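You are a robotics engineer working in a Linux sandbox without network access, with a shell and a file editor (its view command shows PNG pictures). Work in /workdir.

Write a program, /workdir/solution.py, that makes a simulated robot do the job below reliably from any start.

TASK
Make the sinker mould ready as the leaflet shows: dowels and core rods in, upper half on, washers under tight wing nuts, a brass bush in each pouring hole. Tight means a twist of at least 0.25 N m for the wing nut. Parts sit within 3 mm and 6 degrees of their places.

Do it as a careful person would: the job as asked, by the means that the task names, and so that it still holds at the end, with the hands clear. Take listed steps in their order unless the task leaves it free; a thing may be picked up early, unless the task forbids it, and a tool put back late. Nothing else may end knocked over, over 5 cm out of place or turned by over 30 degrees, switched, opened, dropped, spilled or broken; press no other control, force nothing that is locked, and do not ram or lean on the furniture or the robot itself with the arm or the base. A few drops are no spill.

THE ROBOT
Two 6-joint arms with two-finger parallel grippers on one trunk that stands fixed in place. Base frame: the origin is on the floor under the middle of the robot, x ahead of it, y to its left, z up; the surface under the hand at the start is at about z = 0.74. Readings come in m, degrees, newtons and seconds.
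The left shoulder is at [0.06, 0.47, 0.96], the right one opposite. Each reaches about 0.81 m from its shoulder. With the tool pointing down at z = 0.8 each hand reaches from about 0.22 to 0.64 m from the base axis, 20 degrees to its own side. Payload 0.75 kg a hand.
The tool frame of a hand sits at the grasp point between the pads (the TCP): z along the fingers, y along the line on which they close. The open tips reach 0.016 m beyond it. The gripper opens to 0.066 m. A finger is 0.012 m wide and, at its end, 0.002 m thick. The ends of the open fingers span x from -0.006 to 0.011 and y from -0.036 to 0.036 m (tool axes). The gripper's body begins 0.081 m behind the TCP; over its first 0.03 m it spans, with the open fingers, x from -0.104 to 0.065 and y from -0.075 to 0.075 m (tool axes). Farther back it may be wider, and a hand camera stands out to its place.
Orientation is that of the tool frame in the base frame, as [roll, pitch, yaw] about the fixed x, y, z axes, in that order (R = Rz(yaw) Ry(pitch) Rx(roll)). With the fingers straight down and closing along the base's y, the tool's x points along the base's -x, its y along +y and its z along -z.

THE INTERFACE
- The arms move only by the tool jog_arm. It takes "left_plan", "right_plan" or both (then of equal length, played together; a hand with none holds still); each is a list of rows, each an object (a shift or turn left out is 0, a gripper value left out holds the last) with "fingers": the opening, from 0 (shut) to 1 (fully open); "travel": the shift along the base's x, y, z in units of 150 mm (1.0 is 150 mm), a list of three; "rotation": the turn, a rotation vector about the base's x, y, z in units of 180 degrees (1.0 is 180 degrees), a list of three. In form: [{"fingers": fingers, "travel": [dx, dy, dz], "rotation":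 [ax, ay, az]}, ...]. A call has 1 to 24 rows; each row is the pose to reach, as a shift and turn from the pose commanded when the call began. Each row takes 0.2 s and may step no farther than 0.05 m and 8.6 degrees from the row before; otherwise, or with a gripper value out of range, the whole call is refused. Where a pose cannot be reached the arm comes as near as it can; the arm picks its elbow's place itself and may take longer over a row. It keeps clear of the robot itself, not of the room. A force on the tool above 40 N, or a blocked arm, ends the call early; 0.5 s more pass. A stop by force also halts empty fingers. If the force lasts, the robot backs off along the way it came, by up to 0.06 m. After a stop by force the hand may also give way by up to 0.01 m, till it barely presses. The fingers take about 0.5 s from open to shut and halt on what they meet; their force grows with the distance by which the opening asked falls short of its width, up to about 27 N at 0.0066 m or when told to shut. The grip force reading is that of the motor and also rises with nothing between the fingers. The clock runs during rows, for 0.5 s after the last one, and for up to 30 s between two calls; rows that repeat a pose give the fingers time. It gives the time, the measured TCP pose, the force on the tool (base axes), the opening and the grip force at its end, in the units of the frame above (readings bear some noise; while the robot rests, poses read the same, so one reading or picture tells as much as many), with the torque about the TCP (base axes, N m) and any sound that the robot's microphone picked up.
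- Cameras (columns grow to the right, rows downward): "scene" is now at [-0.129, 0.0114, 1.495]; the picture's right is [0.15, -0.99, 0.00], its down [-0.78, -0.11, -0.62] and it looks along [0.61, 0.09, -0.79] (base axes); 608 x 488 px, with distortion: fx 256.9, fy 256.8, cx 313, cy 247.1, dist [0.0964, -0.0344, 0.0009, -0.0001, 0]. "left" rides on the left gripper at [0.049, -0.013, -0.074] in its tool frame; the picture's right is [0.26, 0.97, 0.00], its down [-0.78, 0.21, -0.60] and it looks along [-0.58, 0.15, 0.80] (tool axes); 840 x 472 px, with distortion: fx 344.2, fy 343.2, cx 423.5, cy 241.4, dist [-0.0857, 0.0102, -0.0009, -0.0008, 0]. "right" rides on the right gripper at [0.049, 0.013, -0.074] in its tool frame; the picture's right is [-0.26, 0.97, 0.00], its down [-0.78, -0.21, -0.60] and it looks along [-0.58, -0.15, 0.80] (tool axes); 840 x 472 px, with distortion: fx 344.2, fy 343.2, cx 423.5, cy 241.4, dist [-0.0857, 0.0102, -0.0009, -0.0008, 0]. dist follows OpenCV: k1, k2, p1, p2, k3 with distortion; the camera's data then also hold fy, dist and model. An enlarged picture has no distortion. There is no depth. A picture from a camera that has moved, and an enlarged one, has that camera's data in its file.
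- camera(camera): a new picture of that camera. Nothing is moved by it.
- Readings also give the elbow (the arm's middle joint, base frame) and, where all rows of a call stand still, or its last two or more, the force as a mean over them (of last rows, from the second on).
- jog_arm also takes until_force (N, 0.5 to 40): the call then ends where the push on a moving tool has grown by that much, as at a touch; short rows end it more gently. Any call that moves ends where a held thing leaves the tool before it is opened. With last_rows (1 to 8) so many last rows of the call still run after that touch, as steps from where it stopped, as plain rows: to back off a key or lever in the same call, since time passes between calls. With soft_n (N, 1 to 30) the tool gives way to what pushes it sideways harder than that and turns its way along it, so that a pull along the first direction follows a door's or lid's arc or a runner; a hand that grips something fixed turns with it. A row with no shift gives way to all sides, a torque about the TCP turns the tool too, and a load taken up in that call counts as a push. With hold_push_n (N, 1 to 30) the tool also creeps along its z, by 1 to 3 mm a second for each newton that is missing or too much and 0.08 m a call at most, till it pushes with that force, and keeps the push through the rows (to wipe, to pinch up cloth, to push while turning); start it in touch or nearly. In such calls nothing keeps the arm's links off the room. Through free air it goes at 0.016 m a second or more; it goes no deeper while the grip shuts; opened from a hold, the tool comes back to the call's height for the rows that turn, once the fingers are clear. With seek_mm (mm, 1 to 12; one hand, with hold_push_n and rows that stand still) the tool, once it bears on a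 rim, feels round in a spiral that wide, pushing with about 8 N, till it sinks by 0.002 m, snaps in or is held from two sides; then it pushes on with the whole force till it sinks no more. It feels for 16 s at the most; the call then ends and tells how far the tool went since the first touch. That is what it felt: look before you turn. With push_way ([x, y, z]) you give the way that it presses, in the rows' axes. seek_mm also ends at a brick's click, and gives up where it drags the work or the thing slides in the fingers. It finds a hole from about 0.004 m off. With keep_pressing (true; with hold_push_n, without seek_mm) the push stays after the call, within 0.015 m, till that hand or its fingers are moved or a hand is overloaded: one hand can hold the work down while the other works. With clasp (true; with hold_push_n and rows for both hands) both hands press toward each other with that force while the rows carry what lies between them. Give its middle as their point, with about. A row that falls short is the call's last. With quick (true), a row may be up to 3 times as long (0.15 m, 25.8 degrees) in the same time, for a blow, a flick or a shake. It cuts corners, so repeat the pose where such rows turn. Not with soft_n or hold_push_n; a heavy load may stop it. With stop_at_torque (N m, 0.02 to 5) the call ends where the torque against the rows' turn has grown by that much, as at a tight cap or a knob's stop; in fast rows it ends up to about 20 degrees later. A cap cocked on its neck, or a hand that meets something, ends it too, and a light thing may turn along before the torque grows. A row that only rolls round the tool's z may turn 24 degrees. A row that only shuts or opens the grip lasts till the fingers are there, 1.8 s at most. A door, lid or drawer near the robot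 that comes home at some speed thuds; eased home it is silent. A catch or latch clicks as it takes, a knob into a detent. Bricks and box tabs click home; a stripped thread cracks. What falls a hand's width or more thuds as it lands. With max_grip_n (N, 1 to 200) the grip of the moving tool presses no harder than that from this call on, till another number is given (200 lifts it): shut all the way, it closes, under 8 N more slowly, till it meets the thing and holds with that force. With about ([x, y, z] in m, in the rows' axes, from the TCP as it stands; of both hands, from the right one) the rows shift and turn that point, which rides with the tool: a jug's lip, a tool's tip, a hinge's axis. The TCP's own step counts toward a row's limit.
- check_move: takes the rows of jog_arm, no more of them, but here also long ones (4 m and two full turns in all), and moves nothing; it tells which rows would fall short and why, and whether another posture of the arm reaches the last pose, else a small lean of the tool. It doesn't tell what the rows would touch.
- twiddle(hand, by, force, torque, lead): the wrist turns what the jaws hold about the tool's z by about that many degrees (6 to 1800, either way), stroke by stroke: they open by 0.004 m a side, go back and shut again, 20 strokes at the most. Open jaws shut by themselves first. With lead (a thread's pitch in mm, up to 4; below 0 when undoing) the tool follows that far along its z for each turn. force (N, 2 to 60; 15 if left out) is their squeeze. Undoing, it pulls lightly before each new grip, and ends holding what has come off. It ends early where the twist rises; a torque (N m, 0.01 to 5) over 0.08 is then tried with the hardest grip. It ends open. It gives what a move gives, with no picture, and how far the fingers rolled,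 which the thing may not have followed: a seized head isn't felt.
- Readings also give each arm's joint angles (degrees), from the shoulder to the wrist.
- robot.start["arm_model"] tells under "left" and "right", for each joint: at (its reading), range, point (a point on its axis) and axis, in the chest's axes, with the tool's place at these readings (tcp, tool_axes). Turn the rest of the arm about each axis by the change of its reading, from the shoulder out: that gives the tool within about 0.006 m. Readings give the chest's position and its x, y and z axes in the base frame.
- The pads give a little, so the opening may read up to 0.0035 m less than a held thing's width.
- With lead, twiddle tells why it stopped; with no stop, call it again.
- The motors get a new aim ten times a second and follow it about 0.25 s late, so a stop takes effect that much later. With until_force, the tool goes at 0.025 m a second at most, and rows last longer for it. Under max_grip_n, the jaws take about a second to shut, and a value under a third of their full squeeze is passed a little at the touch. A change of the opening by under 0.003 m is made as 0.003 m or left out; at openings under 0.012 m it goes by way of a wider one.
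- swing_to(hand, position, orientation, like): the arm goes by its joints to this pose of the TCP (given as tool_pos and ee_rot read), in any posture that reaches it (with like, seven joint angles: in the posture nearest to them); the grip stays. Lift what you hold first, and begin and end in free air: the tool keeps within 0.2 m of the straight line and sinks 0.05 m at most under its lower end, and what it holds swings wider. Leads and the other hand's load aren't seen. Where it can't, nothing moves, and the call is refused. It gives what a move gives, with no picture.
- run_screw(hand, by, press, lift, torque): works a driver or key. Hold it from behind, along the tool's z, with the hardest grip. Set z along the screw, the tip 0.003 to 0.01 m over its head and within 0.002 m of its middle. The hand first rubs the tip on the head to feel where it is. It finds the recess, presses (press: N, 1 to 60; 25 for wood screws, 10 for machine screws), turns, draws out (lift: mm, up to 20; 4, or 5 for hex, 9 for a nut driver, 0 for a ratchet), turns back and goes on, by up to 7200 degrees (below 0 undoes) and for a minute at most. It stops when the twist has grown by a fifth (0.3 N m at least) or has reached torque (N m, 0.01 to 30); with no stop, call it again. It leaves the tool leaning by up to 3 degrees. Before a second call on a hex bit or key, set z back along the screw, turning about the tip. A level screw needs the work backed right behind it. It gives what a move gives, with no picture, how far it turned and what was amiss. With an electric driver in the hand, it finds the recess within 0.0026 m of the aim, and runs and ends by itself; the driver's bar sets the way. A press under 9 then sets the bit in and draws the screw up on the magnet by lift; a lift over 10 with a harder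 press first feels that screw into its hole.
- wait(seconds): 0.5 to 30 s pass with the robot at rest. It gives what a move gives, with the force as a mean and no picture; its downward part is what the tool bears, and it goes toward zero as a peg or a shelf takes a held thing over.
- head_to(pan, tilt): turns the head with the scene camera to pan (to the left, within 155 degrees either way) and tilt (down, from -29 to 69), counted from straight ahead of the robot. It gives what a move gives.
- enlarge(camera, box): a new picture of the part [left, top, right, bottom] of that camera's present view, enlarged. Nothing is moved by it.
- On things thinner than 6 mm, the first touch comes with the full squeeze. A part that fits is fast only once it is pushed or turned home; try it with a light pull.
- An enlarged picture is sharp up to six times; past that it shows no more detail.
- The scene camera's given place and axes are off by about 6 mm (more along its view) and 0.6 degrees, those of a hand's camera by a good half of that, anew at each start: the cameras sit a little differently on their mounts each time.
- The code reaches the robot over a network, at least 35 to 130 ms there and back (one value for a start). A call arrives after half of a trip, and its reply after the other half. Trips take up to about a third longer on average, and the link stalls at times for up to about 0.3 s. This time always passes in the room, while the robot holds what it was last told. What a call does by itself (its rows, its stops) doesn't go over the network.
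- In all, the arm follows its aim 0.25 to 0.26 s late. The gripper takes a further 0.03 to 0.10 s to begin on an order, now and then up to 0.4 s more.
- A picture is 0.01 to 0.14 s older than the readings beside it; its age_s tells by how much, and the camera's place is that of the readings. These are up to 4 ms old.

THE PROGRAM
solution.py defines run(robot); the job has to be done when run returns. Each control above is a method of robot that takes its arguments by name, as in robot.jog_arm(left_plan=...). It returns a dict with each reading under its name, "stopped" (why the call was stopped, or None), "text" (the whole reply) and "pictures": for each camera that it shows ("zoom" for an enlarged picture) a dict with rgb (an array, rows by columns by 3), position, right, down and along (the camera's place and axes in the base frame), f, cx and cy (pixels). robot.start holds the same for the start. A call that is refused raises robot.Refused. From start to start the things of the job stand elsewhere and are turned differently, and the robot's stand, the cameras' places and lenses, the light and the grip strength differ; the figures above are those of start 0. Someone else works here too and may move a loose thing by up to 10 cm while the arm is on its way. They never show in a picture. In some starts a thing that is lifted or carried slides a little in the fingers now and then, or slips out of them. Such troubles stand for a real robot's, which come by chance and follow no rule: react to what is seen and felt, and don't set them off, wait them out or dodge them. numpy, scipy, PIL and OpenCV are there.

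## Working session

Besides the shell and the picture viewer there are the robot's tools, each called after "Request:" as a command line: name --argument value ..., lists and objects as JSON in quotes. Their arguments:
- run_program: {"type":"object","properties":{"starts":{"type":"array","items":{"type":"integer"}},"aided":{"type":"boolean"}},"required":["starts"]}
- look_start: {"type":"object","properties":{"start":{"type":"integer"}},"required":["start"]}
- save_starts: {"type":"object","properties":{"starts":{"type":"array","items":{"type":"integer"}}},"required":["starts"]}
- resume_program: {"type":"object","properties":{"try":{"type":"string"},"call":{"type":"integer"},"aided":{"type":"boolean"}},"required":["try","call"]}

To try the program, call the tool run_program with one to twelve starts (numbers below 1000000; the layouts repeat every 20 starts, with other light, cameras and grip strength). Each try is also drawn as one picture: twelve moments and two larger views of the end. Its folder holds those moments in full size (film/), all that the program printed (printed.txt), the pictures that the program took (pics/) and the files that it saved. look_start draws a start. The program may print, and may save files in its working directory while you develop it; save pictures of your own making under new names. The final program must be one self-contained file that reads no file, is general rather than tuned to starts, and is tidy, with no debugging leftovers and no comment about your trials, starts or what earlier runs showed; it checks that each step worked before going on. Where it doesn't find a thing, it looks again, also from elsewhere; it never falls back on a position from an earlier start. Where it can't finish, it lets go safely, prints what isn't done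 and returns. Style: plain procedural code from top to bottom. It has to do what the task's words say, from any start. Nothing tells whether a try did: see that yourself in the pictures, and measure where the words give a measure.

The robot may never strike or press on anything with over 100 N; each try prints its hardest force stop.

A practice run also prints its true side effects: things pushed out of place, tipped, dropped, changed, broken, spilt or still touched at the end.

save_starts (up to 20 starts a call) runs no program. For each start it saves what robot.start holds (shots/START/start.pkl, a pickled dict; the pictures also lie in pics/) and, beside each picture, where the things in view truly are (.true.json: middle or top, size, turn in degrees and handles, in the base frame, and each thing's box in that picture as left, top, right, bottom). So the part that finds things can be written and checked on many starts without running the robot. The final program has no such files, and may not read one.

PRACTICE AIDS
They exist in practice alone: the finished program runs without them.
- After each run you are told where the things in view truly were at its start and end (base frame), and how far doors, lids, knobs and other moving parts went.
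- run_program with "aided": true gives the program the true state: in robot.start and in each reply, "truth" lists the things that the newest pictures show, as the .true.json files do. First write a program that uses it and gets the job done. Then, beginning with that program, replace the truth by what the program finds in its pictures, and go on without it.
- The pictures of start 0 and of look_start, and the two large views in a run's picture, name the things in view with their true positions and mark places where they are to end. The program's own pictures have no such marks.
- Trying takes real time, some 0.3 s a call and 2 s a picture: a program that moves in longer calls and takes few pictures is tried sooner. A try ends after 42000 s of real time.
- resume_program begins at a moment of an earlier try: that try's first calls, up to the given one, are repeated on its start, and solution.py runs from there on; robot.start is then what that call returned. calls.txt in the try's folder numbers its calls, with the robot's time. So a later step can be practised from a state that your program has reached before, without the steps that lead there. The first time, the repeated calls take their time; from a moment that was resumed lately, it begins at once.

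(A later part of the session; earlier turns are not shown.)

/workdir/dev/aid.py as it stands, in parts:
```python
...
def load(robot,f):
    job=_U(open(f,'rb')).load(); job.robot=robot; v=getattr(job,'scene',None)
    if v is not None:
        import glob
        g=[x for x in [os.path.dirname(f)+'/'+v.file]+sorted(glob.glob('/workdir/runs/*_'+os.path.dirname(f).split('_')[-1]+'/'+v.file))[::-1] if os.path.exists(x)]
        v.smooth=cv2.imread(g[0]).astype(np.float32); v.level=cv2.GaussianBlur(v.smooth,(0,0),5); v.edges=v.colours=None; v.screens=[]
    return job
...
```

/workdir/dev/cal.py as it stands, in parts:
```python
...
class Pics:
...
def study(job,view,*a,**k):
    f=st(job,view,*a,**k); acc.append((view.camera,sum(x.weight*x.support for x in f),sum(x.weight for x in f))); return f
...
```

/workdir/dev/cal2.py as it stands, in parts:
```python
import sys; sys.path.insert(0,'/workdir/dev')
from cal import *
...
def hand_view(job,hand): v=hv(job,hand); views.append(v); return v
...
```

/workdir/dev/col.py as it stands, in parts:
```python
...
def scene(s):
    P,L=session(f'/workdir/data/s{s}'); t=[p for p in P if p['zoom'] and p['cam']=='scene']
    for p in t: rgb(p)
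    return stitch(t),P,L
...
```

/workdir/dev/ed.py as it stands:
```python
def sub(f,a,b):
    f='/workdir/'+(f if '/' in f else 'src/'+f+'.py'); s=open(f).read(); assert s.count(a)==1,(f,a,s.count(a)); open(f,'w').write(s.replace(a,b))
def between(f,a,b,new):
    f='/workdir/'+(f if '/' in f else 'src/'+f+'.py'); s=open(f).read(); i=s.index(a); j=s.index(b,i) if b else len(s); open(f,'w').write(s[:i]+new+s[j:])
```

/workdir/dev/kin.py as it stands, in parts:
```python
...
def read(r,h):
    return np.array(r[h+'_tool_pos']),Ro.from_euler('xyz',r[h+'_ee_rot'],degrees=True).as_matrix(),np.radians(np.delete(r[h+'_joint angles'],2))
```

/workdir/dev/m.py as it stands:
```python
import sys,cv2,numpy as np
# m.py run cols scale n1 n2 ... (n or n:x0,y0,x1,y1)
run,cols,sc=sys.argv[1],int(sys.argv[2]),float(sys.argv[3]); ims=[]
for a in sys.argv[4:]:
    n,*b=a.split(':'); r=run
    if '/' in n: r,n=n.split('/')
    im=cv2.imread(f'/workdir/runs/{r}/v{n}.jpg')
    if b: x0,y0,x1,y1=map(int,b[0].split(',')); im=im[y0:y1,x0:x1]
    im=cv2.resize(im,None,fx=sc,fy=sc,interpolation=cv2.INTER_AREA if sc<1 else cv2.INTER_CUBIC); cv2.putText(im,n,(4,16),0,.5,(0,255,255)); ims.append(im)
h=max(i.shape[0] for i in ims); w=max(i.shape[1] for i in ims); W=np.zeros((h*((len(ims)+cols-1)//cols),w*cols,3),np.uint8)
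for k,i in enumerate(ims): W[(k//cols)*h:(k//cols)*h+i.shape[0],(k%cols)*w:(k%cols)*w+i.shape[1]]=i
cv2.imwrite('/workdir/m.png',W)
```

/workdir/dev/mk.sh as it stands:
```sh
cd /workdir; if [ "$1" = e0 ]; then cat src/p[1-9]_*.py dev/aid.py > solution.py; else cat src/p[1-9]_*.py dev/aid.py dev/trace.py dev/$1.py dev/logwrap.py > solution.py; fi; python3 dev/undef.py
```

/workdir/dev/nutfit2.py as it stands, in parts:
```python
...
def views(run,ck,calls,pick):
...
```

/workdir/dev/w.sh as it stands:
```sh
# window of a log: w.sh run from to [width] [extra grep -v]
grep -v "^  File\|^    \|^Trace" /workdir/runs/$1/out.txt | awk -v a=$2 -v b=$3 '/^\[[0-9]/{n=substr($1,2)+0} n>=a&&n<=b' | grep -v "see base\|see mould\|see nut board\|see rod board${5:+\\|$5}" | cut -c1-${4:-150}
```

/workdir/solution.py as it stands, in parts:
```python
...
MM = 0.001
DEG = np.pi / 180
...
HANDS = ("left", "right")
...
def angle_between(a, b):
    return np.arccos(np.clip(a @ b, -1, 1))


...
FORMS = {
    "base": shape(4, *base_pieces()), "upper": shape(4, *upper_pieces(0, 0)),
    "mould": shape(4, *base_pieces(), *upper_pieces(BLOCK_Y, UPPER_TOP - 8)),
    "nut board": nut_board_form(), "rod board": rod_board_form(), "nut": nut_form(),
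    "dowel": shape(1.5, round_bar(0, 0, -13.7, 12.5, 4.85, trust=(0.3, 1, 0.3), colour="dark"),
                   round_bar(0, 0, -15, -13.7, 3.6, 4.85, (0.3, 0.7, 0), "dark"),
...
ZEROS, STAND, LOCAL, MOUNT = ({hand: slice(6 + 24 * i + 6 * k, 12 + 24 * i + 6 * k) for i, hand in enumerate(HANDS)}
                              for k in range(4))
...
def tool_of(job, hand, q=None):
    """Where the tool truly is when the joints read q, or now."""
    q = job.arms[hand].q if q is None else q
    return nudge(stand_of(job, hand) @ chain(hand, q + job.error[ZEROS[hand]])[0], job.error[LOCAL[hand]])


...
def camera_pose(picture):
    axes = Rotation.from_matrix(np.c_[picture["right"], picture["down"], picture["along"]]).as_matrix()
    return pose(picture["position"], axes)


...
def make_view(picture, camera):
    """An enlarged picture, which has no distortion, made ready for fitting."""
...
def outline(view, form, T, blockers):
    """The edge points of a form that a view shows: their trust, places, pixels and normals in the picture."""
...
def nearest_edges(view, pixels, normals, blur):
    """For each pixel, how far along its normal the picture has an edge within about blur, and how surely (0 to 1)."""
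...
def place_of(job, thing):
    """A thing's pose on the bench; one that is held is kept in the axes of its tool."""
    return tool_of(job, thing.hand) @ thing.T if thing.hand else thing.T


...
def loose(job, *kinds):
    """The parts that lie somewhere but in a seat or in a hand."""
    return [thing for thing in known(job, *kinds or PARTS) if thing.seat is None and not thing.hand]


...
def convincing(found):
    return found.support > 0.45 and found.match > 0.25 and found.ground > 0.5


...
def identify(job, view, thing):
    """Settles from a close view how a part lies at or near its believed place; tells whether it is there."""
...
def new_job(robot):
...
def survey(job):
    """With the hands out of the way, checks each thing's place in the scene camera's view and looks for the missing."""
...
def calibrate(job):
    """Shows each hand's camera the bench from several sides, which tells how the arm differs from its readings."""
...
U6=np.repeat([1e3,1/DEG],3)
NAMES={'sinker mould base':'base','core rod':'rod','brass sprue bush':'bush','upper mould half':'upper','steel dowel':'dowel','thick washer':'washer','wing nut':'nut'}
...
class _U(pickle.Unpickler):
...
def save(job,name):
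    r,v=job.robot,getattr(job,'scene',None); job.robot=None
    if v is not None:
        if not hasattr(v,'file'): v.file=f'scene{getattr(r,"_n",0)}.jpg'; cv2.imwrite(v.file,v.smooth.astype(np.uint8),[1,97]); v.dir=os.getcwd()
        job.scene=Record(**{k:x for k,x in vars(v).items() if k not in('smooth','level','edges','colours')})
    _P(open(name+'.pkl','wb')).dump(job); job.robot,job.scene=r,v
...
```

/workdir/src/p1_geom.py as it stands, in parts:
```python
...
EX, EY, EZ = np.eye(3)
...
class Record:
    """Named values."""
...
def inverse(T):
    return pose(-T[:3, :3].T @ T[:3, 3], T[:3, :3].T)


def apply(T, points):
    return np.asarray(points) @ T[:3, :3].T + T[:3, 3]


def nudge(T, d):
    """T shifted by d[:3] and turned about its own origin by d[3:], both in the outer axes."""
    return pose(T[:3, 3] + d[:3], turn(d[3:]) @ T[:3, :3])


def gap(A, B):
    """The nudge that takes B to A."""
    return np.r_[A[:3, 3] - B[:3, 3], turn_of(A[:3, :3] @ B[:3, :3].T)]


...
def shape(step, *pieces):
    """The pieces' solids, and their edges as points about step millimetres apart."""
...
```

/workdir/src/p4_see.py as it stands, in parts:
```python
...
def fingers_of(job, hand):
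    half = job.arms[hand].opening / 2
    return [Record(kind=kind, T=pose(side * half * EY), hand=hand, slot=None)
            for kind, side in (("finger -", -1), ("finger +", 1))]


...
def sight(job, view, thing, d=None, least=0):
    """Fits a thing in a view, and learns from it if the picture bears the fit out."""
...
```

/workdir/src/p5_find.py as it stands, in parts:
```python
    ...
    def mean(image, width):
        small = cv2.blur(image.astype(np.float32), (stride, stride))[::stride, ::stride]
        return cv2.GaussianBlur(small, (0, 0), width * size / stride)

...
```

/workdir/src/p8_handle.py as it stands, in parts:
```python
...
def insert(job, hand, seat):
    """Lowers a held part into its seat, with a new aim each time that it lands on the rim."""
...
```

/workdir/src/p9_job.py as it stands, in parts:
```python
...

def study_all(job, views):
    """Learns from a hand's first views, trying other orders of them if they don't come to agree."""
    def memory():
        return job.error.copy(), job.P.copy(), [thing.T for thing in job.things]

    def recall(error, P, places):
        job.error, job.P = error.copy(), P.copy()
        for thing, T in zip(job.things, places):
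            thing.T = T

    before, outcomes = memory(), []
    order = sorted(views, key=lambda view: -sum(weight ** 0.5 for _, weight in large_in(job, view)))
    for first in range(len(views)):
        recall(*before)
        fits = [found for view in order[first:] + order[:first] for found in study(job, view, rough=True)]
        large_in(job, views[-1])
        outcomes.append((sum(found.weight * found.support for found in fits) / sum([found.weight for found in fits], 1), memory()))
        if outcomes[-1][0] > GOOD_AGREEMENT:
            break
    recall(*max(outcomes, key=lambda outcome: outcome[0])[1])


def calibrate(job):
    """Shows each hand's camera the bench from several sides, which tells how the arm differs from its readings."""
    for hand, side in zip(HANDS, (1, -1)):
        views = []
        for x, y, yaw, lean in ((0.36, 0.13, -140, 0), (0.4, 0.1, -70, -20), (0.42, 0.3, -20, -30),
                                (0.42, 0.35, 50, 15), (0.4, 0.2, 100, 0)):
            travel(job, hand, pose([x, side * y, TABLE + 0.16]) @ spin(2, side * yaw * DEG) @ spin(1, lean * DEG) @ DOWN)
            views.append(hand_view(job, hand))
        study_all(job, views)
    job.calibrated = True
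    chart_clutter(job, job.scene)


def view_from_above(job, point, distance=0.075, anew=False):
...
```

```bash
cd /workdir; grep -n "bush#15" runs/034_start111/out.txt | cut -c1-170; bash dev/w.sh 034_start111 1060 1270 130 "misfit" | grep -v jaws | head -70
```

```text
18:[70] inspect bush#15 True [520.7, 432.0, 750.7] [3.0, 1.7, -3.5] err[1.7, -4.3, -3.9] tilt 2/180
596:[1063] !UNSEATED bush#15 [-378.7, 159.9, -45.0] 3.3
601:[1063] PICK bush#15 [513.7, 437.2, 746.4] up [0.05, 0.02, 1.0] left grip 37 cost 0.1/0.0
624:[1098] !UNSEATED bush#15 [1.8, 0.7, 6.0] 0.1
631:[1112] !UNSEATED bush#15 [3.2, 0.8, 1.7] 0.4
636:[1112] PICK bush#15 [355.2, 55.2, 793.1] up [-0.01, -0.0, 1.0] left grip 35 cost 0.1/0.1
658:[1143] SEATED bush#15 [-0.0, 0.3, 1.5] 0.5
943:[1596] SEATED bush#15 [0.4, -1.9, 1.0] 0.7
[1060] TIGHTEN True [0.41, 0.53, 0.52, 0.03]
[1063]   on stud 2.4 yaw 110 (106) tilt 0
[1063] SEATED nut#13 [0.0, 0.1, 2.4] 0.1
[1063] !UNSEATED bush#15 [-378.7, 159.9, -45.0] 3.3
[1063] !UNSEATED bush#16 [-67.8, 201.7, -37.4] 50.4
[1063] !UNSEATED bush#17 [-320.4, 230.2, -27.6] 5.1
[1063] !UNSEATED bush#18 [-151.9, 155.9, -27.9] 92.3
[1063] !UNSEATED bush#19 [-207.7, 193.9, -24.9] 5.4
[1063] PICK bush#15 [513.7, 437.2, 746.4] up [0.05, 0.02, 1.0] left grip 37 cost 0.1/0.0
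[1065]   see bush  0.81 w71 [0.9, 1.2, -0.3, -0.6, 1.5, -0.3] err[-7.3, 0.5, -5.0] tilt 2/180
[1067]   see bush  0.81 w70 [0.1, -0.1, -0.4, 0.0, 0.5, -0.2] err[-7.2, 0.4, -5.4] tilt 1/180
[1076]   see bush held 0.83 w60 [0.3, -0.4, 0.5, 0.8, 0.2, 0.1] err[-7.1, 0.5, -6.7] tilt 0/179
[1076] INSERT [-68.0, 18.0, 51.4]
[1078]   see bush held 0.83 w58 [-0.0, 0.0, 0.2, -0.5, 0.1, -0.0] err[-5.3, 0.9, -7.1] tilt 1/179
[1083]   see bush held 0.84 w58 [-0.1, 0.0, 0.1, 0.0, -0.1, 0.0] err[-5.9, 1.0, -7.6] tilt 0/179
[1098]   see bush  0.81 w71 [0.7, -1.9, 6.0, 0.0, 0.1, -0.0] err[-5.7, 2.1, -1.6] tilt 0/180
[1098] !UNSEATED bush#15 [1.8, 0.7, 6.0] 0.1
!! the bush does not sit right
[1098] CLEAR
[1112] SURVEY doubts []
[1112] !UNSEATED bush#15 [3.2, 0.8, 1.7] 0.4
[1112] !UNSEATED bush#16 [-68.0, 201.7, -37.3] 50.8
[1112] !UNSEATED bush#17 [-320.6, 230.0, -27.7] 5.1
[1112] !UNSEATED bush#18 [-151.9, 155.9, -27.9] 92.3
[1112] !UNSEATED bush#19 [-207.8, 193.8, -25.0] 5.4
[1112] PICK bush#15 [355.2, 55.2, 793.1] up [-0.01, -0.0, 1.0] left grip 35 cost 0.1/0.1
[1114]   see bush  0.83 w73 [0.4, -0.0, -0.1, -0.7, -0.5, -0.0] err[-5.5, 1.1, -6.0] tilt 0/180
[1116]   see bush  0.83 w73 [0.0, 0.1, -0.3, -0.4, -0.3, -0.0] err[-5.5, 1.2, -6.3] tilt 1/180
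[1125]   see bush held 0.82 w61 [0.5, -0.3, 0.4, 1.3, 2.5, -0.1] err[-6.2, 1.0, -7.9] tilt 3/178
[1125] INSERT [-34.0, 18.0, 51.4]
[1127]   see bush held 0.82 w61 [-0.0, 0.0, 0.1, 0.3, 0.3, -0.1] err[-5.0, 1.2, -8.2] tilt 0/178
[1132]   see bush held 0.83 w61 [-0.0, -0.0, 0.1, 0.1, 0.1, -0.0] err[-5.3, 0.6, -7.7] tilt 0/178
[1143]   see bush  0.82 w71 [0.3, 0.0, 1.5, -0.4, -0.2, -0.0] err[-6.2, 1.1, -6.1] tilt 0/180
[1143] SEATED bush#15 [-0.0, 0.3, 1.5] 0.5
[1143] !UNSEATED bush#16 [-68.2, 201.6, -37.3] 50.8
[1143] !UNSEATED bush#17 [-320.8, 230.0, -27.7] 5.1
[1143] !UNSEATED bush#18 [-152.1, 155.8, -27.9] 92.3
[1143] !UNSEATED bush#19 [-208.0, 193.8, -25.0] 5.4
[1143] PICK bush#19 [548.1, 266.2, 766.4] up [-0.08, 0.04, 1.0] left grip 34 cost 0.1/0.0
[1145]   see bush  0.78 w73 [0.4, -0.3, -0.1, 0.0, -0.6, 0.4] err[-6.5, 1.0, 1.3] tilt 5/0
[1147]   see bush  0.83 w71 [0.2, -0.0, -0.1, -1.1, -1.9, 0.2] err[-6.3, 0.9, 1.2] tilt 3/0
[1156]   see bush held 0.82 w58 [0.4, -0.0, 0.3, 0.2, 0.9, -0.0] err[-6.7, 0.5, 0.6] tilt 4/0
[1156] INSERT [0.0, 18.0, 51.4]
[1158]   see bush held 0.81 w56 [-0.0, 0.0, 0.1, -0.1, 1.6, 0.0] err[-4.6, 0.2, 0.7] tilt 2/4
[1163]   see bush held 0.82 w56 [0.0, 0.0, 0.1, 0.0, 0.8, -0.0] err[-4.9, 0.1, 0.2] tilt 1/5
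[1173]   see bush held 0.82 w54 [0.3, 0.0, -0.2, 0.1, 2.8, -0.0] err[-4.7, -0.4, -0.8] tilt 2/3
[1189]   see bush  0.83 w73 [0.1, 0.1, 0.5, -0.5, -0.4, 0.0] err[-5.2, -0.0, 1.0] tilt 1/0
[1189] SEATED bush#19 [-0.1, 0.1, 0.5] 0.7
[1189] !UNSEATED bush#16 [-68.3, 201.6, -37.3] 50.8
[1189] !UNSEATED bush#17 [-320.9, 230.1, -27.7] 5.1
[1189] !UNSEATED bush#18 [-152.3, 155.8, -27.9] 92.3
[1189] PICK bush#17 [584.3, 379.0, 763.7] up [-0.09, -0.01, 1.0] left grip 34 cost 0.3/0.1
[1191]   see bush  0.80 w73 [0.2, 0.1, -0.0, 0.4, 0.2, -0.1] err[-6.5, 1.2, 0.7] tilt 5/0
[1193]   see bush  0.83 w71 [-0.0, -0.1, -0.1, 0.2, -2.5, -0.1] err[-6.4, 1.1, 0.7] tilt 3/0
[1202]   see bush held 0.84 w60 [-0.4, 0.0, -0.2, -0.4, -0.4, 0.1] err[-5.9, 1.3, 0.6] tilt 2/0
[1202] INSERT [-68.0, 18.0, 51.4]
[1204]   see bush held 0.77 w58 [0.1, 0.1, 0.5, 0.2, 0.5, -0.0] err[-5.5, 0.7, -1.1] tilt 1/3
[1209]   see bush held 0.83 w57 [-0.2, -0.0, -0.2, -0.2, -0.3, 0.0] err[-5.4, 0.5, -0.4] tilt 1/3
[1228]   see bush held 0.78 w59 [0.0, -0.0, 0.1, 0.8, 0.0, -0.1] err[-5.6, -0.2, -0.6] tilt 2/4
[1243]   see bush  0.83 w71 [0.4, -0.1, 0.8, 0.5, 0.1, -0.0] err[-5.3, 0.9, 1.2] tilt 0/0
[1243] SEATED bush#17 [0.1, 0.3, 0.8] 0.5
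[1243] !UNSEATED bush#16 [-170.1, 201.9, -37.3] 50.8
[1243] !UNSEATED bush#18 [-254.1, 156.2, -27.9] 92.3
[1243] PICK bush#16 [556.1, 126.5, 754.1] up [-0.33, 0.7, 0.63] left grip 31 cost 4.5/3.9
[1245]   see bush  0.45 w81 [1.7, -1.7, -3.0, -3.1, -1.6, -4.7] err[-4.1, -1.3, -2.9] tilt 51/110
[1247]   see bush  0.54 w84 [1.8, -2.4, -4.3, -7.3, -14.1, -13.1] err[-2.3, -3.6, -7.1] tilt 63/110
!! no grip for the bush
[1247] CLEAR
[1262] SURVEY doubts []
[1262] !UNSEATED bush#16 [-165.9, 205.2, -44.7] 66.5
```

```bash
cd /workdir; cat > dev/raw.py <<'E'
import sys,cv2,numpy as np,glob
# raw.py run cols scale n[:x0,y0,x1,y1] ... raw zoom pictures by overlay number
run,cols,sc=sys.argv[1],int(sys.argv[2]),float(sys.argv[3]); ims=[]
for a in sys.argv[4:]:
    n,*b=a.split(':'); r=run
    if '/' in n: r,n=n.split('/')
    f=[f for f in glob.glob(f'/workdir/runs/{r}/pics/*_zoom.png') if int(f.split('/')[-1].split('_')[0])==int(n)]
    im=(255*(cv2.imread(f[0])/255)**.7).astype(np.uint8)
    if b: x0,y0,x1,y1=map(int,b[0].split(',')); im=im[y0:y1,x0:x1]
    im=cv2.resize(im,None,fx=sc,fy=sc,interpolation=cv2.INTER_AREA if sc<1 else cv2.INTER_CUBIC); cv2.putText(im,n,(4,16),0,.5,(0,255,255)); ims.append(im)
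h=max(i.shape[0] for i in ims); w=max(i.shape[1] for i in ims); W=np.zeros((h*((len(ims)+cols-1)//cols),w*cols,3),np.uint8)
for k,i in enumerate(ims): W[(k//cols)*h:(k//cols)*h+i.shape[0],(k%cols)*w:(k%cols)*w+i.shape[1]]=i
cv2.imwrite('/workdir/m.png',W)
E
ls runs/034_start111/pics | sed -n '500,506p'; B=300,120,540,360; python3 dev/m.py 034_start111 4 1.3 1065:$B 1067:$B 1145:$B 1147:$B 1245:$B 1247:$B 1508:$B 1537:$B; python3 - <<'E'
import json,glob,collections
for s in range(20):
    f=glob.glob(f'/workdir/shots/{s}/pics/*scene.true.json')+glob.glob(f'/workdir/shots/{s}/*scene*.true.json')
    t=json.load(open(f[0])); t=t if isinstance(t,list) else t.get('things',t)
    print(s,[(round(x['tilt']),round(x['centre'][2]*1e3)) for x in t if 'bush' in x['name']],end='; ')
E
```

```text
440_zoom.png
442_zoom.json
442_zoom.png
450_zoom.json
450_zoom.png
452_zoom.json
452_zoom.png
0 [(90, 751), (90, 751), (0, 765), (0, 763), (0, 751)]; 1 [(90, 751), (0, 763), (0, 765), (90, 751), (90, 751)]; 2 [(180, 751), (90, 763), (0, 765), (0, 763), (0, 763)]; 3 [(0, 751), (90, 751), (0, 765), (0, 765), (90, 751)]; 4 [(90, 751), (0, 763), (0, 765), (90, 751), (0, 751)]; 5 [(0, 765), (90, 751), (0, 765), (0, 765), (0, 763)]; 6 [(0, 763), (0, 763), (0, 765), (90, 751), (90, 751)]; 7 [(0, 763), (0, 763), (0, 765), (0, 765), (0, 765)]; 8 [(0, 751), (0, 765), (0, 765), (0, 763), (0, 763)]; 9 [(0, 768), (0, 763), (0, 765), (0, 763), (0, 763)]; 10 [(90, 751), (90, 751), (0, 765), (0, 765), (0, 765)]; 11 [(0, 763), (180, 751), (0, 765), (90, 763), (110, 754)]; 12 [(0, 763), (90, 751), (0, 765), (0, 763), (0, 763)]; 13 [(180, 751), (90, 751), (0, 765), (0, 765), (0, 763)]; 14 [(0, 763), (0, 751), (0, 765), (0, 765), (90, 751)]; 15 [(0, 763), (90, 751), (0, 765), (0, 763), (0, 763)]; 16 [(0, 763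), (0, 752), (0, 765), (0, 751), (0, 765)]; 17 [(90, 751), (0, 763), (0, 765), (0, 763), (0, 763)]; 18 [(0, 763), (0, 763), (0, 765), (0, 763), (0, 763)]; 19 [(0, 751), (90, 751), (0, 765), (0, 763), (90, 751)]; 
```

View /workdir/m.png

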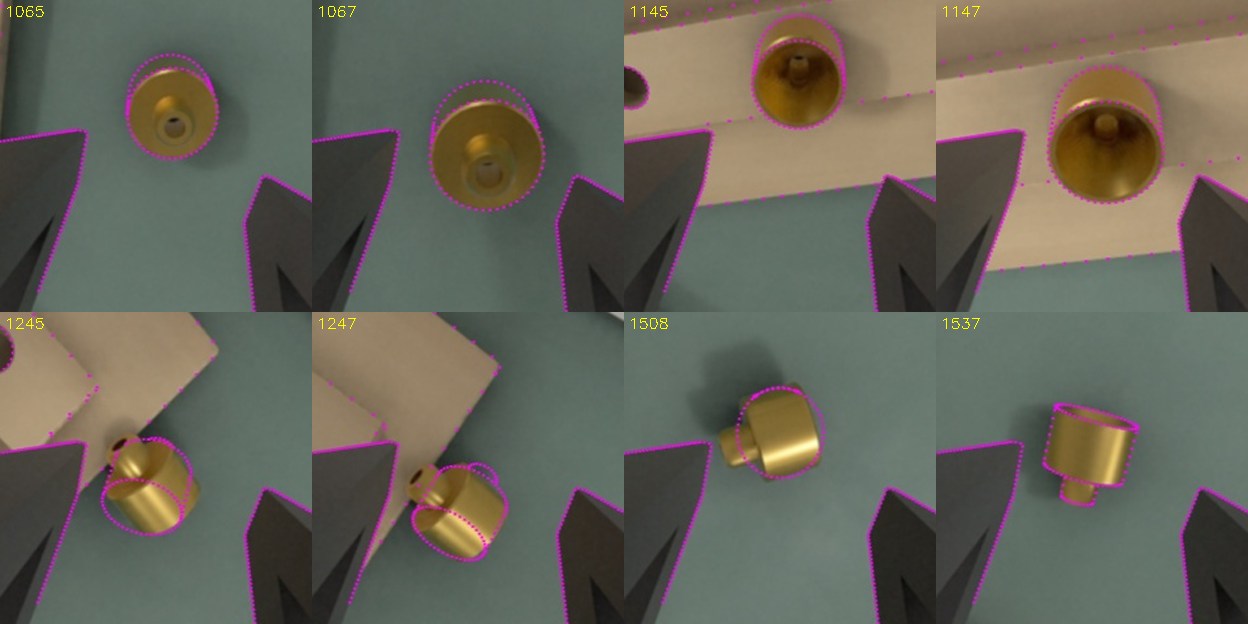

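```bash
cd /workdir; python3 - <<'E'
import sys; sys.path.insert(0,'dev')
from ed import *
sub('p9_job','''        views = []
        for x, y, yaw, lean in''','''        arm, views, mounts = job.arms[hand], [], []
        for x, y, yaw, lean in''')
sub('p9_job','''            views.append(hand_view(job, hand))
        study_all(job, views)
''','''            views.append(hand_view(job, hand))
            mounts.append(gap(inverse(arm.read) @ views[-1].read, arm.mount))
        arm.mount = nudge(arm.mount, np.mean(mounts, 0))
        study_fingers(job, views)
        study_all(job, views)
''')
sub('p9_job','''def study_all(job, views):''','''def study_fingers(job, views):
    """Learns where a hand's camera sits from its dark fingers, which stand out best in the brightest of its views."""
    brightest = {name: np.max([getattr(view, name) for view in views], 0) for name in ("smooth", "level")}
    view = Record(**{**vars(views[-1]), **brightest})
    for finger in fingers_of(job, view.camera):
        sight(job, view, finger)


def study_all(job, views):''')
E
bash dev/mk.sh e0; ls runs | tr '\n' ' ' | tail -c 700; cat shots/0/pics/*scene*.true.json 2>/dev/null | head -c 600; ls shots/0 shots/0/pics; grep -n "^Record\|class Record" src/p1_geom.py; sed -n 1,75p src/p1_geom.py
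```

```text
8_start9 009_start2 010_start2 011_start0 012_start0 013_start0 014_start22 014_start24 014_start25 014_start26 014_start27 014_start28 014_start32 014_start33 014_start34 014_start36 014_start37 014_start39 015_start0 016_start0 017_start41 017_start51 017_start56 017_start58 018_start40 018_start41 018_start48 018_start55 019_start55 020_start55 021_start55 022_start55 023_start0 024_start55 025_start55 026_start55 027_start55 028_start0 029_start55 030_start55 031_start55 032_start55 033_start100 033_start107 033_start109 033_start112 034_start101 034_start102 034_start103 034_start104 034_start105 034_start106 034_start108 034_start110 034_start111 034_start113 034_start114 034_start115 {"time_s": 0.0, "things": [{"name": "sinker mould base", "centre": [0.445, 0.026, 0.77], "size": [0.26, 0.11, 0.06], "yaw": 43.0, "tilt": 0, "foot_top_z": [0.74, 0.8], "box": [299, 223, 366, 285]}, {"name": "core rod", "centre": [0.491, 0.478, 0.746], "size": [0.013, 0.088, 0.013], "yaw": 18.0, "tilt": 90, "foot_top_z": [0.74, 0.753], "box": [214, 220, 219, 237]}, {"name": "brass sprue bush", "centre": [0.304, 0.347, 0.751], "size": [0.022, 0.022, 0.023], "yaw": -91.0, "tilt": 90, "foot_top_z": [0.738, 0.764], "box": [228, 268, 236, 276]}, {"name": "core rod", "centre": [0.394, 0.361, 0.758], shots/0:
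pics
start.pkl

shots/0/pics:
000_left.json
000_left.png
000_left.true.json
000_right.json
000_right.png
000_right.true.json
000_scene.json
000_scene.png
000_scene.true.json
21:class Record:
"""Makes the sinker mould ready.

Everything on the bench is a wire model that is laid on the edges in the pictures. One Kalman filter holds
the places of the things together with the errors of the cameras and of the arms' readings. Each part is
taken to its seat by the cheapest chain of grips, and is set down on the way where it has to be turned up
or passed to the other hand.
"""
from itertools import product

import cv2
import numpy as np
from scipy.spatial.transform import Rotation

MM = 0.001
DEG = np.pi / 180
TABLE = 0.74
EX, EY, EZ = np.eye(3)
HANDS = ("left", "right")


class Record:
    """Named values."""

    def __init__(self, **values):
        vars(self).update(values)


class Trouble(Exception):
    """A step did not go as it should."""


# ---------------------------------------------------------------- poses

def unit(v):
    return v / np.maximum(np.linalg.norm(v, axis=-1, keepdims=True), 1e-12)


def turn(vector):
    return cv2.Rodrigues(np.asarray(vector, float))[0]


def turn_of(R):
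    return Rotation.from_matrix(R).as_rotvec()


def pose(p=(0, 0, 0), R=np.eye(3)):
    T = np.eye(4)
    T[:3, :3], T[:3, 3] = R, p
    return T


def spin(axis, angle):
    """Poses turned by one angle or many about the x (0), y (1) or z (2) axis."""
    T = np.zeros(np.shape(angle) + (4, 4))
    i, j = (axis + 1) % 3, (axis + 2) % 3
    T[..., i, i] = T[..., j, j] = np.cos(angle)
    T[..., j, i], T[..., i, j] = np.sin(angle), -np.sin(angle)
    T[..., axis, axis] = T[..., 3, 3] = 1
    return T


def inverse(T):
    return pose(-T[:3, :3].T @ T[:3, 3], T[:3, :3].T)


def apply(T, points):
    return np.asarray(points) @ T[:3, :3].T + T[:3, 3]


def nudge(T, d):
    """T shifted by d[:3] and turned about its own origin by d[3:], both in the outer axes."""
    return pose(T[:3, 3] + d[:3], turn(d[3:]) @ T[:3, :3])


def gap(A, B):
```

```bash
cd /workdir; cat > dev/bench_make.py <<'E'
import sys,os,re; sys.path.insert(0,'/workdir/dev')
from cal import *
from solution import _P
def pic(f):
    p=json.load(open(f)); p['rgb']=cv2.imread(f[:-4]+'png')[...,::-1].copy(); return p
def which(job,p):
    o=[]
    for h in HANDS:
        v=make_view(p,h); v.T=tool_of(job,h)@nudge(job.arms[h].mount,job.error[MOUNT[h]]); s=0
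        for g in fingers_of(job,h):
            tr,pt,px,nr=outline(v,FORMS[g.kind],place_of(job,g),[]); s+=tr@nearest_edges(v,px,nr,1.2)[1]/tr.sum()
        o.append((s,h))
    return max(o)[1]
for d in sys.argv[1:]:
    name=d.split('start')[-1]; out=f'/workdir/bench/{name}'; os.makedirs(out,exist_ok=True); os.chdir(out); d='/workdir/'+d
    job=new_job(Pics(d)); job.arms['left'].opening=job.arms['right'].opening=.066
    def trav(job,hand,*a):
        job.arms[hand].read=camera_pose(json.load(open(job.robot.f[0])))@inverse(job.arms[hand].mount)
    S.travel=trav
    survey(job); calibrate(job); n=0
    files={int(f.split('/')[-1].split('_')[0]):f for f in glob.glob(d+'/pics/*_zoom.json')}
    for l in open(d+'/out.txt'):
        if 'PICK' in l or 'DRAG' in l: break
        m=re.match(r'\[(\d+)\] !?inspect (\w+)#\d+ \w+ \[(.*?)\]',l)
        if not m: continue
        f=files.get(int(m[1])) or files.get(int(m[1])+1); p=pic(f); h=which(job,p); v=make_view(p,h); study(job,v)
        at=np.array(eval(m[3]))*MM; c=[t for t in loose(job,m[2]) if np.linalg.norm(t.T[:3,3]-at)<.02]
        if not c or m[2]=='upper': continue
        job.case=(f,h,job.things.index(c[0])); save(job,f'k{n}'); n+=1
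    print(name,n,[(job.error[MOUNT[h]]*U6).round(1)[:3] for h in HANDS],flush=True)
E
grep -m3 inspect runs/034_start111/out.txt | cut -c1-80; ls runs/034_start111/pics/0[45]*.json | cut -c23- | tr '\n' ' '
(python3 dev/bench_make.py runs/034_start{101,102,103,104,105,106} runs/033_start{100,107} > /tmp/a.txt 2>&1 &  python3 dev/bench_make.py runs/034_start{108,110,111,113,114,115} runs/033_start{109,112} > /tmp/b.txt 2>&1; wait); cat /tmp/a.txt /tmp/b.txt
```

```text
[41] inspect nut#13 True [371.5, -374.8, 746.7] [4.0, 2.1, 2.7] tilt 167
[43] inspect dowel#3 True [438.6, -359.0, 766.7] [-0.1, -0.1, 0.1] err[1.4, -1.1
[45] inspect nut#14 True [461.2, -399.1, 759.9] [0.3, -0.3, -0.4] tilt 90
/041_zoom.json /043_zoom.json /046_zoom.json /048_zoom.json /051_zoom.json /053_zoom.json /056_zoom.json /058_zoom.json Traceback (most recent call last):
  File "/workdir/dev/bench_make.py", line 26, in <module>
    f=files.get(int(m[1])) or files.get(int(m[1])+1); p=pic(f); h=which(job,p); v=make_view(p,h); study(job,v)
                                                        ~~~^^^
  File "/workdir/dev/bench_make.py", line 5, in pic
    p=json.load(open(f)); p['rgb']=cv2.imread(f[:-4]+'png')[...,::-1].copy(); return p
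                ~~~~^^^
TypeError: expected str, bytes or os.PathLike object, not NoneType
Traceback (most recent call last):
  File "/workdir/dev/bench_make.py", line 26, in <module>
    f=files.get(int(m[1])) or files.get(int(m[1])+1); p=pic(f); h=which(job,p); v=make_view(p,h); study(job,v)
                                                        ~~~^^^
  File "/workdir/dev/bench_make.py", line 5, in pic
    p=json.load(open(f)); p['rgb']=cv2.imread(f[:-4]+'png')[...,::-1].copy(); return p
                ~~~~^^^
TypeError: expected str, bytes or os.PathLike object, not NoneType
```

```bash
cd /workdir; python3 - <<'E'
s=open('dev/bench_make.py').read()
a=s.index("    files="); b=s.index("        job.case")
s=s[:a]+'''    files=sorted([f for f in job.robot.f if 'zoom' in f],key=lambda f:int(f.split('/')[-1].split('_')[0])); cnt=0
    for l in open(d+'/out.txt'):
        if 'PICK' in l or 'DRAG' in l: break
        cnt+=('inspect' in l)+('!inspect' in l)
    for f in files[:cnt]:
        p=pic(f)
        if p['position'][2]>1.3: break
        h=which(job,p); v=make_view(p,h); study(job,v); at=apply(tool_of(job,h),.075*EZ)
        c=sorted([t for t in loose(job) if np.linalg.norm(t.T[:3,3]-at)<.025],key=lambda t:np.linalg.norm(t.T[:3,3]-at))
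        if not c or c[0].kind=='upper': continue
'''+s[b:]
open('dev/bench_make.py','w').write(s)
E
(python3 dev/bench_make.py runs/034_start{101,102,103,104,105,106} runs/033_start{100,107} > /tmp/a.txt 2>&1 &  python3 dev/bench_make.py runs/034_start{108,110,111,113,114,115} runs/033_start{109,112} > /tmp/b.txt 2>&1; wait); cat /tmp/a.txt /tmp/b.txt
```

```text
101 16 [array([-0.3,  1.8, -2.7]), array([-0.9, -2.2, -0.6])]
102 16 [array([ 2.8,  1.3, -6.9]), array([-2.8,  2.3, -1.8])]
103 12 [array([ 5.4, -2.6, -0.5]), array([-1.9, -1.8, -0.8])]
104 16 [array([ 2.2, -0.2,  1.7]), array([-0.7,  0.3,  5.4])]
105 16 [array([ 1.5,  2.3, -2.9]), array([ 0.5, -3.1, -4.3])]
106 16 [array([-1. , -3.8,  0.7]), array([ 5.5,  1.5, -5.1])]
100 16 [array([3.6, 1.3, 0.9]), array([-0.4, -3.5,  3.2])]
107 16 [array([ 3.2,  0.6, -1.3]), array([ 3.5,  2.2, -1.3])]
108 16 [array([ 4.7,  0.5, -7.4]), array([0.5, 0.3, 2.2])]
110 16 [array([-0.4, -1.1,  2.3]), array([-6.9, -0.8,  7.2])]
111 16 [array([-2.1, -0. , -1.3]), array([-0.8, -1.5, -2.9])]
113 16 [array([ 3.9,  0.3, -3.5]), array([ 1.1,  2.8, -6. ])]
114 16 [array([ 1.8, -4.2, -5.1]), array([-3.3,  0. , -1.9])]
115 16 [array([-4.5, -0.6,  4.1]), array([ 0.2, -3.7,  8.1])]
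109 16 [array([-1.6, -2. , -1.8]), array([-1.1, -0.3,  1.4])]
112 16 [array([-0.2, -1.8, -0.3]), array([-2.7, -2.3,  0.6])]
```

```bash
cd /workdir; cat > dev/bench.py <<'E'
import sys,glob,json,re,os; sys.path.insert(0,'/workdir')
import solution as S
from solution import *
def pic(f):
    p=json.load(open(f)); p['rgb']=cv2.imread(f[:-4]+'png')[...,::-1].copy(); return p
def cases(kinds,part=None):
    for i,f in enumerate(sorted(glob.glob('/workdir/bench/*/k*.pkl'))):
        if part is not None and i%2!=part: continue
        j=S._U(open(f,'rb')).load(); th=j.things[j.case[2]]
        if th.kind not in kinds: continue
        job=load(None,f); th=job.things[job.case[2]]; v=make_view(pic(job.case[0]),job.case[1]); L=int(f.split('/')[-2])%20
        tr=[t for t in json.load(open(f'/workdir/shots/{L}/pics/000_scene.true.json'))['things'] if NAMES.get(t['name'])==th.kind]
        t=min(tr,key=lambda t:np.linalg.norm(t['centre']-th.T[:3,3])) if tr else None
        yield f[15:-4],job,th,v,t
def desc(T): return f'{angle_between(T[:3,2],EZ)/DEG:.0f}/{np.degrees(np.arctan2(T[1,2],T[0,2])):.0f}'
if __name__=='__main__':
  fg=S.fitted_guesses; got=[]
  def fitted_guesses(*a): r=fg(*a); got.extend(r); return r
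  S.fitted_guesses=fitted_guesses
  for name,job,th,v,t in cases(sys.argv[1].split(','),int(sys.argv[2])):
    got.clear(); ok=identify(job,v,th); c=sorted([f for f in got if convincing(f) and np.linalg.norm(f.T[:3,3]-th.T[:3,3])<.015],key=lambda f:-f.worth)
    if not c: print(name,th.kind,'NONE'); continue
    alt=next((f for f in c if angle_between(f.T[:3,2],c[0].T[:3,2])>30*DEG),None)
    tilt=angle_between(th.T[:3,2],EZ)/DEG
    print(name,th.kind,'BAD' if t and abs(tilt-t['tilt'])>20 else 'ok',desc(th.T),t and (t['tilt'],t['yaw'],round(1e3*(th.T[2,3]-t['centre'][2]),1)),f's{c[0].support:.2f} m{c[0].match:.2f}',f'| {desc(alt.T)} s{alt.support:.2f} margin {c[0].worth-alt.worth:.2f}' if alt else '',flush=True)
E
cat > dev/bench.sh <<'E'
cd /workdir; (python3 dev/bench.py $1 0 > /tmp/a.txt 2>&1 & python3 dev/bench.py $1 1 > /tmp/b.txt 2>&1; wait); cat /tmp/a.txt /tmp/b.txt | sort > /tmp/$1.txt
E
time bash dev/bench.sh bush; bash dev/bench.sh dowel; awk '{m=$NF} /BAD|NONE/ || (/margin/ && m<0.25)' /tmp/bush.txt; wc -l /tmp/bush.txt; cat /tmp/dowel.txt
```

```text
100/k10 bush ok 4/-6 (0, -97.0, np.float64(0.6)) s0.80 m0.78 | 26/-177 s0.83 margin 0.03
100/k13 bush ok 1/154 (0, -61.0, np.float64(0.4)) s0.77 m0.80 | 31/150 s0.83 margin 0.08
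100/k14 bush ok 6/-36 (0, -90.0, np.float64(0.9)) s0.81 m0.90 | 171/99 s0.68 margin 0.23
101/k13 bush ok 6/-7 (0, -90.0, np.float64(0.9)) s0.79 m0.87 | 32/-179 s0.73 margin 0.19
101/k9 bush ok 4/-10 (0, 145.0, np.float64(0.9)) s0.79 m0.82 | 173/179 s0.70 margin 0.13
102/k14 bush ok 2/174 (0, -90.0, np.float64(0.5)) s0.82 m0.81 | 173/10 s0.74 margin 0.11
102/k15 bush ok 178/-50 (180, -56.0, np.float64(0.2)) s0.80 m0.70 | 1/-123 s0.81 margin 0.02
102/k6 bush ok 6/-36 (0, 7.0, np.float64(-3.2)) s0.80 m0.84 | 172/178 s0.74 margin 0.09
103/k10 bush ok 2/-154 (0, -97.0, np.float64(1.0)) s0.77 m0.81 | 33/-174 s0.76 margin 0.14
103/k11 bush ok 7/125 (0, -97.0, np.float64(1.1)) s0.78 m0.79 | 173/-64 s0.69 margin 0.12
103/k6 bush ok 6/-54 (0, -92.0, np.float64(-0.1)) s0.78 m0.89 | 35/-164 s0.73 margin 0.16
104/k10 bush ok 6/-34 (0, 63.0, np.float64(0.5)) s0.82 m0.87 | 173/-162 s0.72 margin 0.16
104/k11 bush ok 6/-31 (0, -85.0, np.float64(1.2)) s0.81 m0.86 | 175/-175 s0.68 margin 0.19
104/k15 bush ok 2/-177 (0, 146.0, np.float64(0.7)) s0.78 m0.70 | 159/13 s0.75 margin 0.01
105/k10 bush ok 6/-51 (0, -90.0, np.float64(0.4)) s0.81 m0.87 | 32/-164 s0.74 margin 0.13
105/k12 bush ok 6/-38 (0, -90.0, np.float64(0.8)) s0.80 m0.89 | 32/-170 s0.72 margin 0.17
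105/k13 bush ok 6/-29 (0, -90.0, np.float64(1.0)) s0.82 m0.88 | 174/-126 s0.71 margin 0.20
105/k14 bush ok 7/-44 (0, -108.0, np.float64(-0.2)) s0.78 m0.92 | 172/-164 s0.75 margin 0.07
106/k10 bush ok 6/15 (0, 167.0, np.float64(0.7)) s0.82 m0.87 | 174/-168 s0.75 margin 0.14
106/k11 bush ok 6/-23 (0, -90.0, np.float64(1.0)) s0.81 m0.90 | 175/-155 s0.72 margin 0.16
106/k12 bush ok 7/24 (0, 27.0, np.float64(-0.5)) s0.80 m0.82 | 172/-167 s0.75 margin 0.07
107/k12 bush ok 6/-20 (0, -90.0, np.float64(2.4)) s0.81 m0.89 | 175/-173 s0.70 margin 0.22
107/k13 bush ok 7/-48 (0, -90.0, np.float64(2.5)) s0.82 m0.90 | 176/-144 s0.69 margin 0.18
107/k14 bush ok 7/-45 (0, -90.0, np.float64(2.1)) s0.80 m0.88 | 174/-134 s0.69 margin 0.18
107/k15 bush ok 1/44 (0, -165.0, np.float64(1.2)) s0.84 m0.81 | 30/-163 s0.77 margin 0.12
107/k9 bush ok 2/-11 (0, -159.0, np.float64(1.5)) s0.81 m0.86 | 173/179 s0.70 margin 0.19
108/k13 bush ok 5/-169 (0, 134.0, np.float64(0.0)) s0.85 m0.88 | 173/-35 s0.68 margin 0.19
108/k6 bush ok 6/-51 (0, 93.0, np.float64(-0.7)) s0.80 m0.87 | 172/-173 s0.72 margin 0.10
108/k7 bush ok 7/-48 (0, -90.0, np.float64(0.5)) s0.78 m0.79 | 173/175 s0.69 margin 0.20
108/k8 bush ok 2/-31 (0, -90.0, np.float64(0.9)) s0.79 m0.77 | 174/178 s0.71 margin 0.15
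108/k9 bush BAD 24/168 (0, 82.0, np.float64(-3.6)) s0.83 m0.93 | 173/-179 s0.73 margin 0.09
109/k10 bush ok 1/10 (0, -48.0, np.float64(0.4)) s0.78 m0.78 | 174/156 s0.67 margin 0.16
109/k11 bush ok 7/-48 (0, -88.0, np.float64(0.6)) s0.78 m0.77 | 170/119 s0.69 margin 0.17
109/k12 bush ok 1/22 (0, 78.0, np.float64(0.6)) s0.82 m0.80 | 180/179 s0.76 margin 0.12
109/k15 bush ok 7/-6 (0, 6.0, np.float64(0.3)) s0.80 m0.83 | 173/-171 s0.69 margin 0.16
109/k9 bush ok 4/-23 (0, 100.0, np.float64(-0.3)) s0.79 m0.78 | 173/174 s0.69 margin 0.17
110/k10 bush ok 6/4 (0, -90.0, np.float64(1.3)) s0.80 m0.88 | 174/-148 s0.70 margin 0.19
110/k11 bush ok 6/-48 (0, -90.0, np.float64(1.1)) s0.82 m0.89 | 32/165 s0.79 margin 0.22
110/k12 bush ok 6/-10 (0, -90.0, np.float64(1.7)) s0.81 m0.89 | 172/113 s0.70 margin 0.23
111/k13 bush BAD 1/-162 (180, -14.0, np.float64(-7.2)) s0.82 m0.85 | 179/-103 s0.78 margin 0.01
111/k14 bush ok 5/-8 (0, 5.0, np.float64(0.5)) s0.80 m0.80 | 29/-176 s0.78 margin 0.13
111/k6 bush BAD 47/-151 (110, 158.0, np.float64(-2.0)) s0.71 m0.86 | 39/148 s0.63 margin 0.15
111/k8 bush ok 6/-32 (0, -90.0, np.float64(1.5)) s0.81 m0.87 | 173/113 s0.73 margin 0.18
112/k11 bush ok 5/-26 (0, 148.0, np.float64(0.9)) s0.81 m0.76 | 172/-180 s0.71 margin 0.15
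112/k14 bush ok 6/-59 (0, -90.0, np.float64(1.2)) s0.81 m0.81 | 173/101 s0.72 margin 0.18
112/k6 bush ok 6/-25 (0, -175.0, np.float64(1.3)) s0.81 m0.88 | 178/-14 s0.77 margin 0.12
112/k7 bush ok 6/-48 (0, -172.0, np.float64(1.4)) s0.81 m0.86 | 172/117 s0.72 margin 0.16
113/k11 bush ok 179/-57 (180, -21.0, np.float64(0.8)) s0.81 m0.78 | 1/-160 s0.82 margin 0.02
113/k13 bush ok 6/34 (0, -88.0, np.float64(1.1)) s0.79 m0.73 | 175/34 s0.74 margin 0.11
113/k14 bush ok 6/-30 (0, -88.0, np.float64(1.7)) s0.80 m0.86 | 172/102 s0.72 margin 0.20
113/k15 bush ok 6/-11 (0, 168.0, np.float64(0.4)) s0.81 m0.80 | 24/153 s0.83 margin 0.05
114/k10 bush ok 5/-12 (0, 58.0, np.float64(-0.2)) s0.79 m0.85 | 174/166 s0.72 margin 0.10
114/k11 bush ok 6/-35 (0, -90.0, np.float64(0.9)) s0.80 m0.89 | 172/-132 s0.71 margin 0.19
114/k12 bush ok 6/-24 (0, -90.0, np.float64(0.8)) s0.79 m0.87 | 174/161 s0.70 margin 0.17
114/k6 bush ok 2/131 (0, 143.0, np.float64(0.6)) s0.80 m0.71 | 172/-162 s0.70 margin 0.12
115/k10 bush ok 6/-43 (0, -179.0, np.float64(0.8)) s0.78 m0.80 | 173/163 s0.67 margin 0.15
115/k12 bush ok 2/3 (0, 139.0, np.float64(-0.3)) s0.83 m0.83 | 179/164 s0.76 margin 0.15
115/k13 bush ok 5/-82 (0, -91.0, np.float64(0.1)) s0.81 m0.87 | 175/-10 s0.71 margin 0.16
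115/k9 bush ok 5/32 (0, -3.0, np.float64(1.0)) s0.79 m0.80 | 173/-159 s0.69 margin 0.15
78 /tmp/bush.txt
100/k0 dowel NONE
100/k4 dowel ok 0/169 (0, 59.0, np.float64(-0.3)) s0.76 m0.54 
101/k2 dowel ok 4/-114 (0, -68.0, np.float64(-0.6)) s0.76 m0.51 
101/k5 dowel ok 1/152 (0, 129.0, np.float64(-1.6)) s0.78 m0.86 | 97/-24 s0.68 margin 0.17
102/k1 dowel ok 1/-160 (0, -1.0, np.float64(-0.4)) s0.77 m0.46 | 90/-115 s0.46 margin 0.43
102/k5 dowel ok 2/165 (0, 84.0, np.float64(-0.6)) s0.76 m0.61 
103/k3 dowel ok 102/-4 (90, 90.0, np.float64(-0.7)) s0.72 m0.86 | 90/-178 s0.74 margin 0.03
103/k4 dowel ok 0/85 (0, -62.0, np.float64(-1.1)) s0.81 m0.85 | 82/-22 s0.71 margin 0.23
104/k0 dowel ok 0/84 (0, -80.0, np.float64(0.4)) s0.82 m0.45 
104/k5 dowel ok 2/166 (0, -107.0, np.float64(0.5)) s0.80 m0.76 | 103/-8 s0.64 margin 0.23
105/k1 dowel ok 0/-13 (0, -142.0, np.float64(0.5)) s0.80 m0.54 | 90/-119 s0.58 margin 0.57
105/k2 dowel ok 1/75 (0, 84.0, np.float64(0.3)) s0.81 m0.47 
106/k1 dowel ok 0/60 (0, -3.0, np.float64(0.4)) s0.82 m0.49 | 94/-129 s0.65 margin 0.78
106/k5 dowel ok 3/-171 (0, -79.0, np.float64(-0.5)) s0.80 m0.76 
107/k0 dowel ok 0/65 (0, 67.0, np.float64(0.3)) s0.81 m0.51 | 89/-121 s0.58 margin 0.70
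107/k4 dowel ok 1/97 (0, 33.0, np.float64(0.3)) s0.78 m0.69 
108/k1 dowel ok 2/121 (0, -137.0, np.float64(0.6)) s0.81 m0.77 
108/k5 dowel ok 1/153 (0, 70.0, np.float64(0.4)) s0.76 m0.75 
109/k0 dowel ok 1/86 (0, -174.0, np.float64(0.6)) s0.82 m0.40 
109/k1 dowel ok 2/95 (0, 27.0, np.float64(0.9)) s0.80 m0.63 
110/k1 dowel ok 0/-9 (0, -150.0, np.float64(0.1)) s0.82 m0.42 
110/k5 dowel ok 3/124 (0, -138.0, np.float64(0.0)) s0.78 m0.63 
111/k1 dowel ok 0/-36 (0, -168.0, np.float64(-0.1)) s0.81 m0.65 
111/k5 dowel ok 3/139 (0, -49.0, np.float64(-0.2)) s0.78 m0.69 
112/k1 dowel ok 0/39 (0, -84.0, np.float64(0.6)) s0.81 m0.55 | 89/-113 s0.48 margin 0.72
112/k5 dowel ok 4/152 (0, -28.0, np.float64(0.2)) s0.77 m0.77 
113/k0 dowel ok 2/79 (0, -4.0, np.float64(0.2)) s0.81 m0.51 
113/k5 dowel ok 1/152 (0, -73.0, np.float64(-0.5)) s0.73 m0.68 
114/k4 dowel ok 1/-36 (0, -9.0, np.float64(0.0)) s0.79 m0.66 
114/k5 dowel ok 3/132 (0, 94.0, np.float64(-0.0)) s0.77 m0.74 
115/k0 dowel ok 1/-77 (0, -63.0, np.float64(-0.2)) s0.82 m0.51 
115/k4 dowel ok 1/-7 (0, 66.0, np.float64(-0.0)) s0.78 m0.75 | 103/-45 s0.47 margin 0.77
real	1m54.981s
user	3m29.033s
sys	0m7.032s
```

```bash
cd /workdir; cat > dev/sup.py <<'E'
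import sys,glob,re,collections,numpy as np
R=collections.defaultdict(list)
for f in sorted(glob.glob(f'/workdir/runs/{sys.argv[1]}_*/out.txt')):
    if any(x in f for x in sys.argv[2:]): continue
    for l in open(f):
        m=re.match(r'\[(\d+)\]   see (\w+) (held)? ?(\d\.\d+|NOT)',l)
        if m: R[m[2]+' '+(m[3] or '')].append(0 if m[4]=='NOT' else float(m[4]))
print('bins <.42 .5 .55 .6 .65 .7 .75 .8')
for k,v in sorted(R.items()): print(k.ljust(12),np.histogram(v,[-1,.4,.5,.55,.6,.65,.7,.75,.8,1])[0])
E
python3 dev/sup.py 034 102 103 114; python3 - <<'E'
import json,glob,collections
for s in range(20):
    t=json.load(open(f'/workdir/shots/{s}/pics/000_scene.true.json'))['things']
    print(s,[(round(x['tilt']),round(x['centre'][2]*1e3)) for x in t if 'dowel' in x['name']],end='; ')
E
grep -h "inspect nut" runs/034*/out.txt | awk '{print $NF}' | sort -n | tr '\n' ' '
```

```text
bins <.42 .5 .55 .6 .65 .7 .75 .8
base         [  1   0   0   3   6  30  51 106  66]
bush         [  1   1   3   1   1   2   1  26 130]
bush held    [  0   0   0   2  10   0   2   9 129]
dowel        [ 6  0  0  0  0  1 25 32  7]
dowel held   [ 0  0  0  0  0  2  5 22 25]
mould        [  0   0   0   0   0   4  27 173  98]
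nut          [ 4  0  1  0  1 16 26 18  1]
nut held     [ 0  0  0  0  0  2 17 40  1]
rod          [  6   0   0   0   0   0   1  53 106]
rod held     [ 0  0  0  0  0  0 12 87 78]
upper        [ 4  0  0  0  0  0  0  2 58]
upper held   [ 0  0  0  0  0  0  0  1 31]
washer       [ 0  0  0  0  0  0  0  8 34]
washer held  [ 0  0  0  0  0  0  0 14 29]
0 [(0, 755), (0, 767)]; 1 [(0, 755), (0, 767)]; 2 [(0, 755), (0, 767)]; 3 [(90, 745), (0, 755)]; 4 [(0, 755), (0, 767)]; 5 [(0, 755), (0, 755)]; 6 [(0, 755), (0, 767)]; 7 [(0, 755), (0, 767)]; 8 [(0, 767), (0, 755)]; 9 [(0, 767), (0, 767)]; 10 [(0, 767), (0, 767)]; 11 [(0, 767), (0, 767)]; 12 [(0, 767), (0, 755)]; 13 [(0, 767), (0, 755)]; 14 [(0, 767), (0, 767)]; 15 [(0, 767), (0, 767)]; 16 [(90, 745), (0, 767)]; 17 [(0, 767), (0, 767)]; 18 [(0, 767), (0, 767)]; 19 [(0, 767), (0, 755)]; None None None 1 6 84 86 87 87 88 89 89 89 89 90 90 90 90 90 90 90 90 90 91 91 91 91 91 92 92 149 149 149 167 
```

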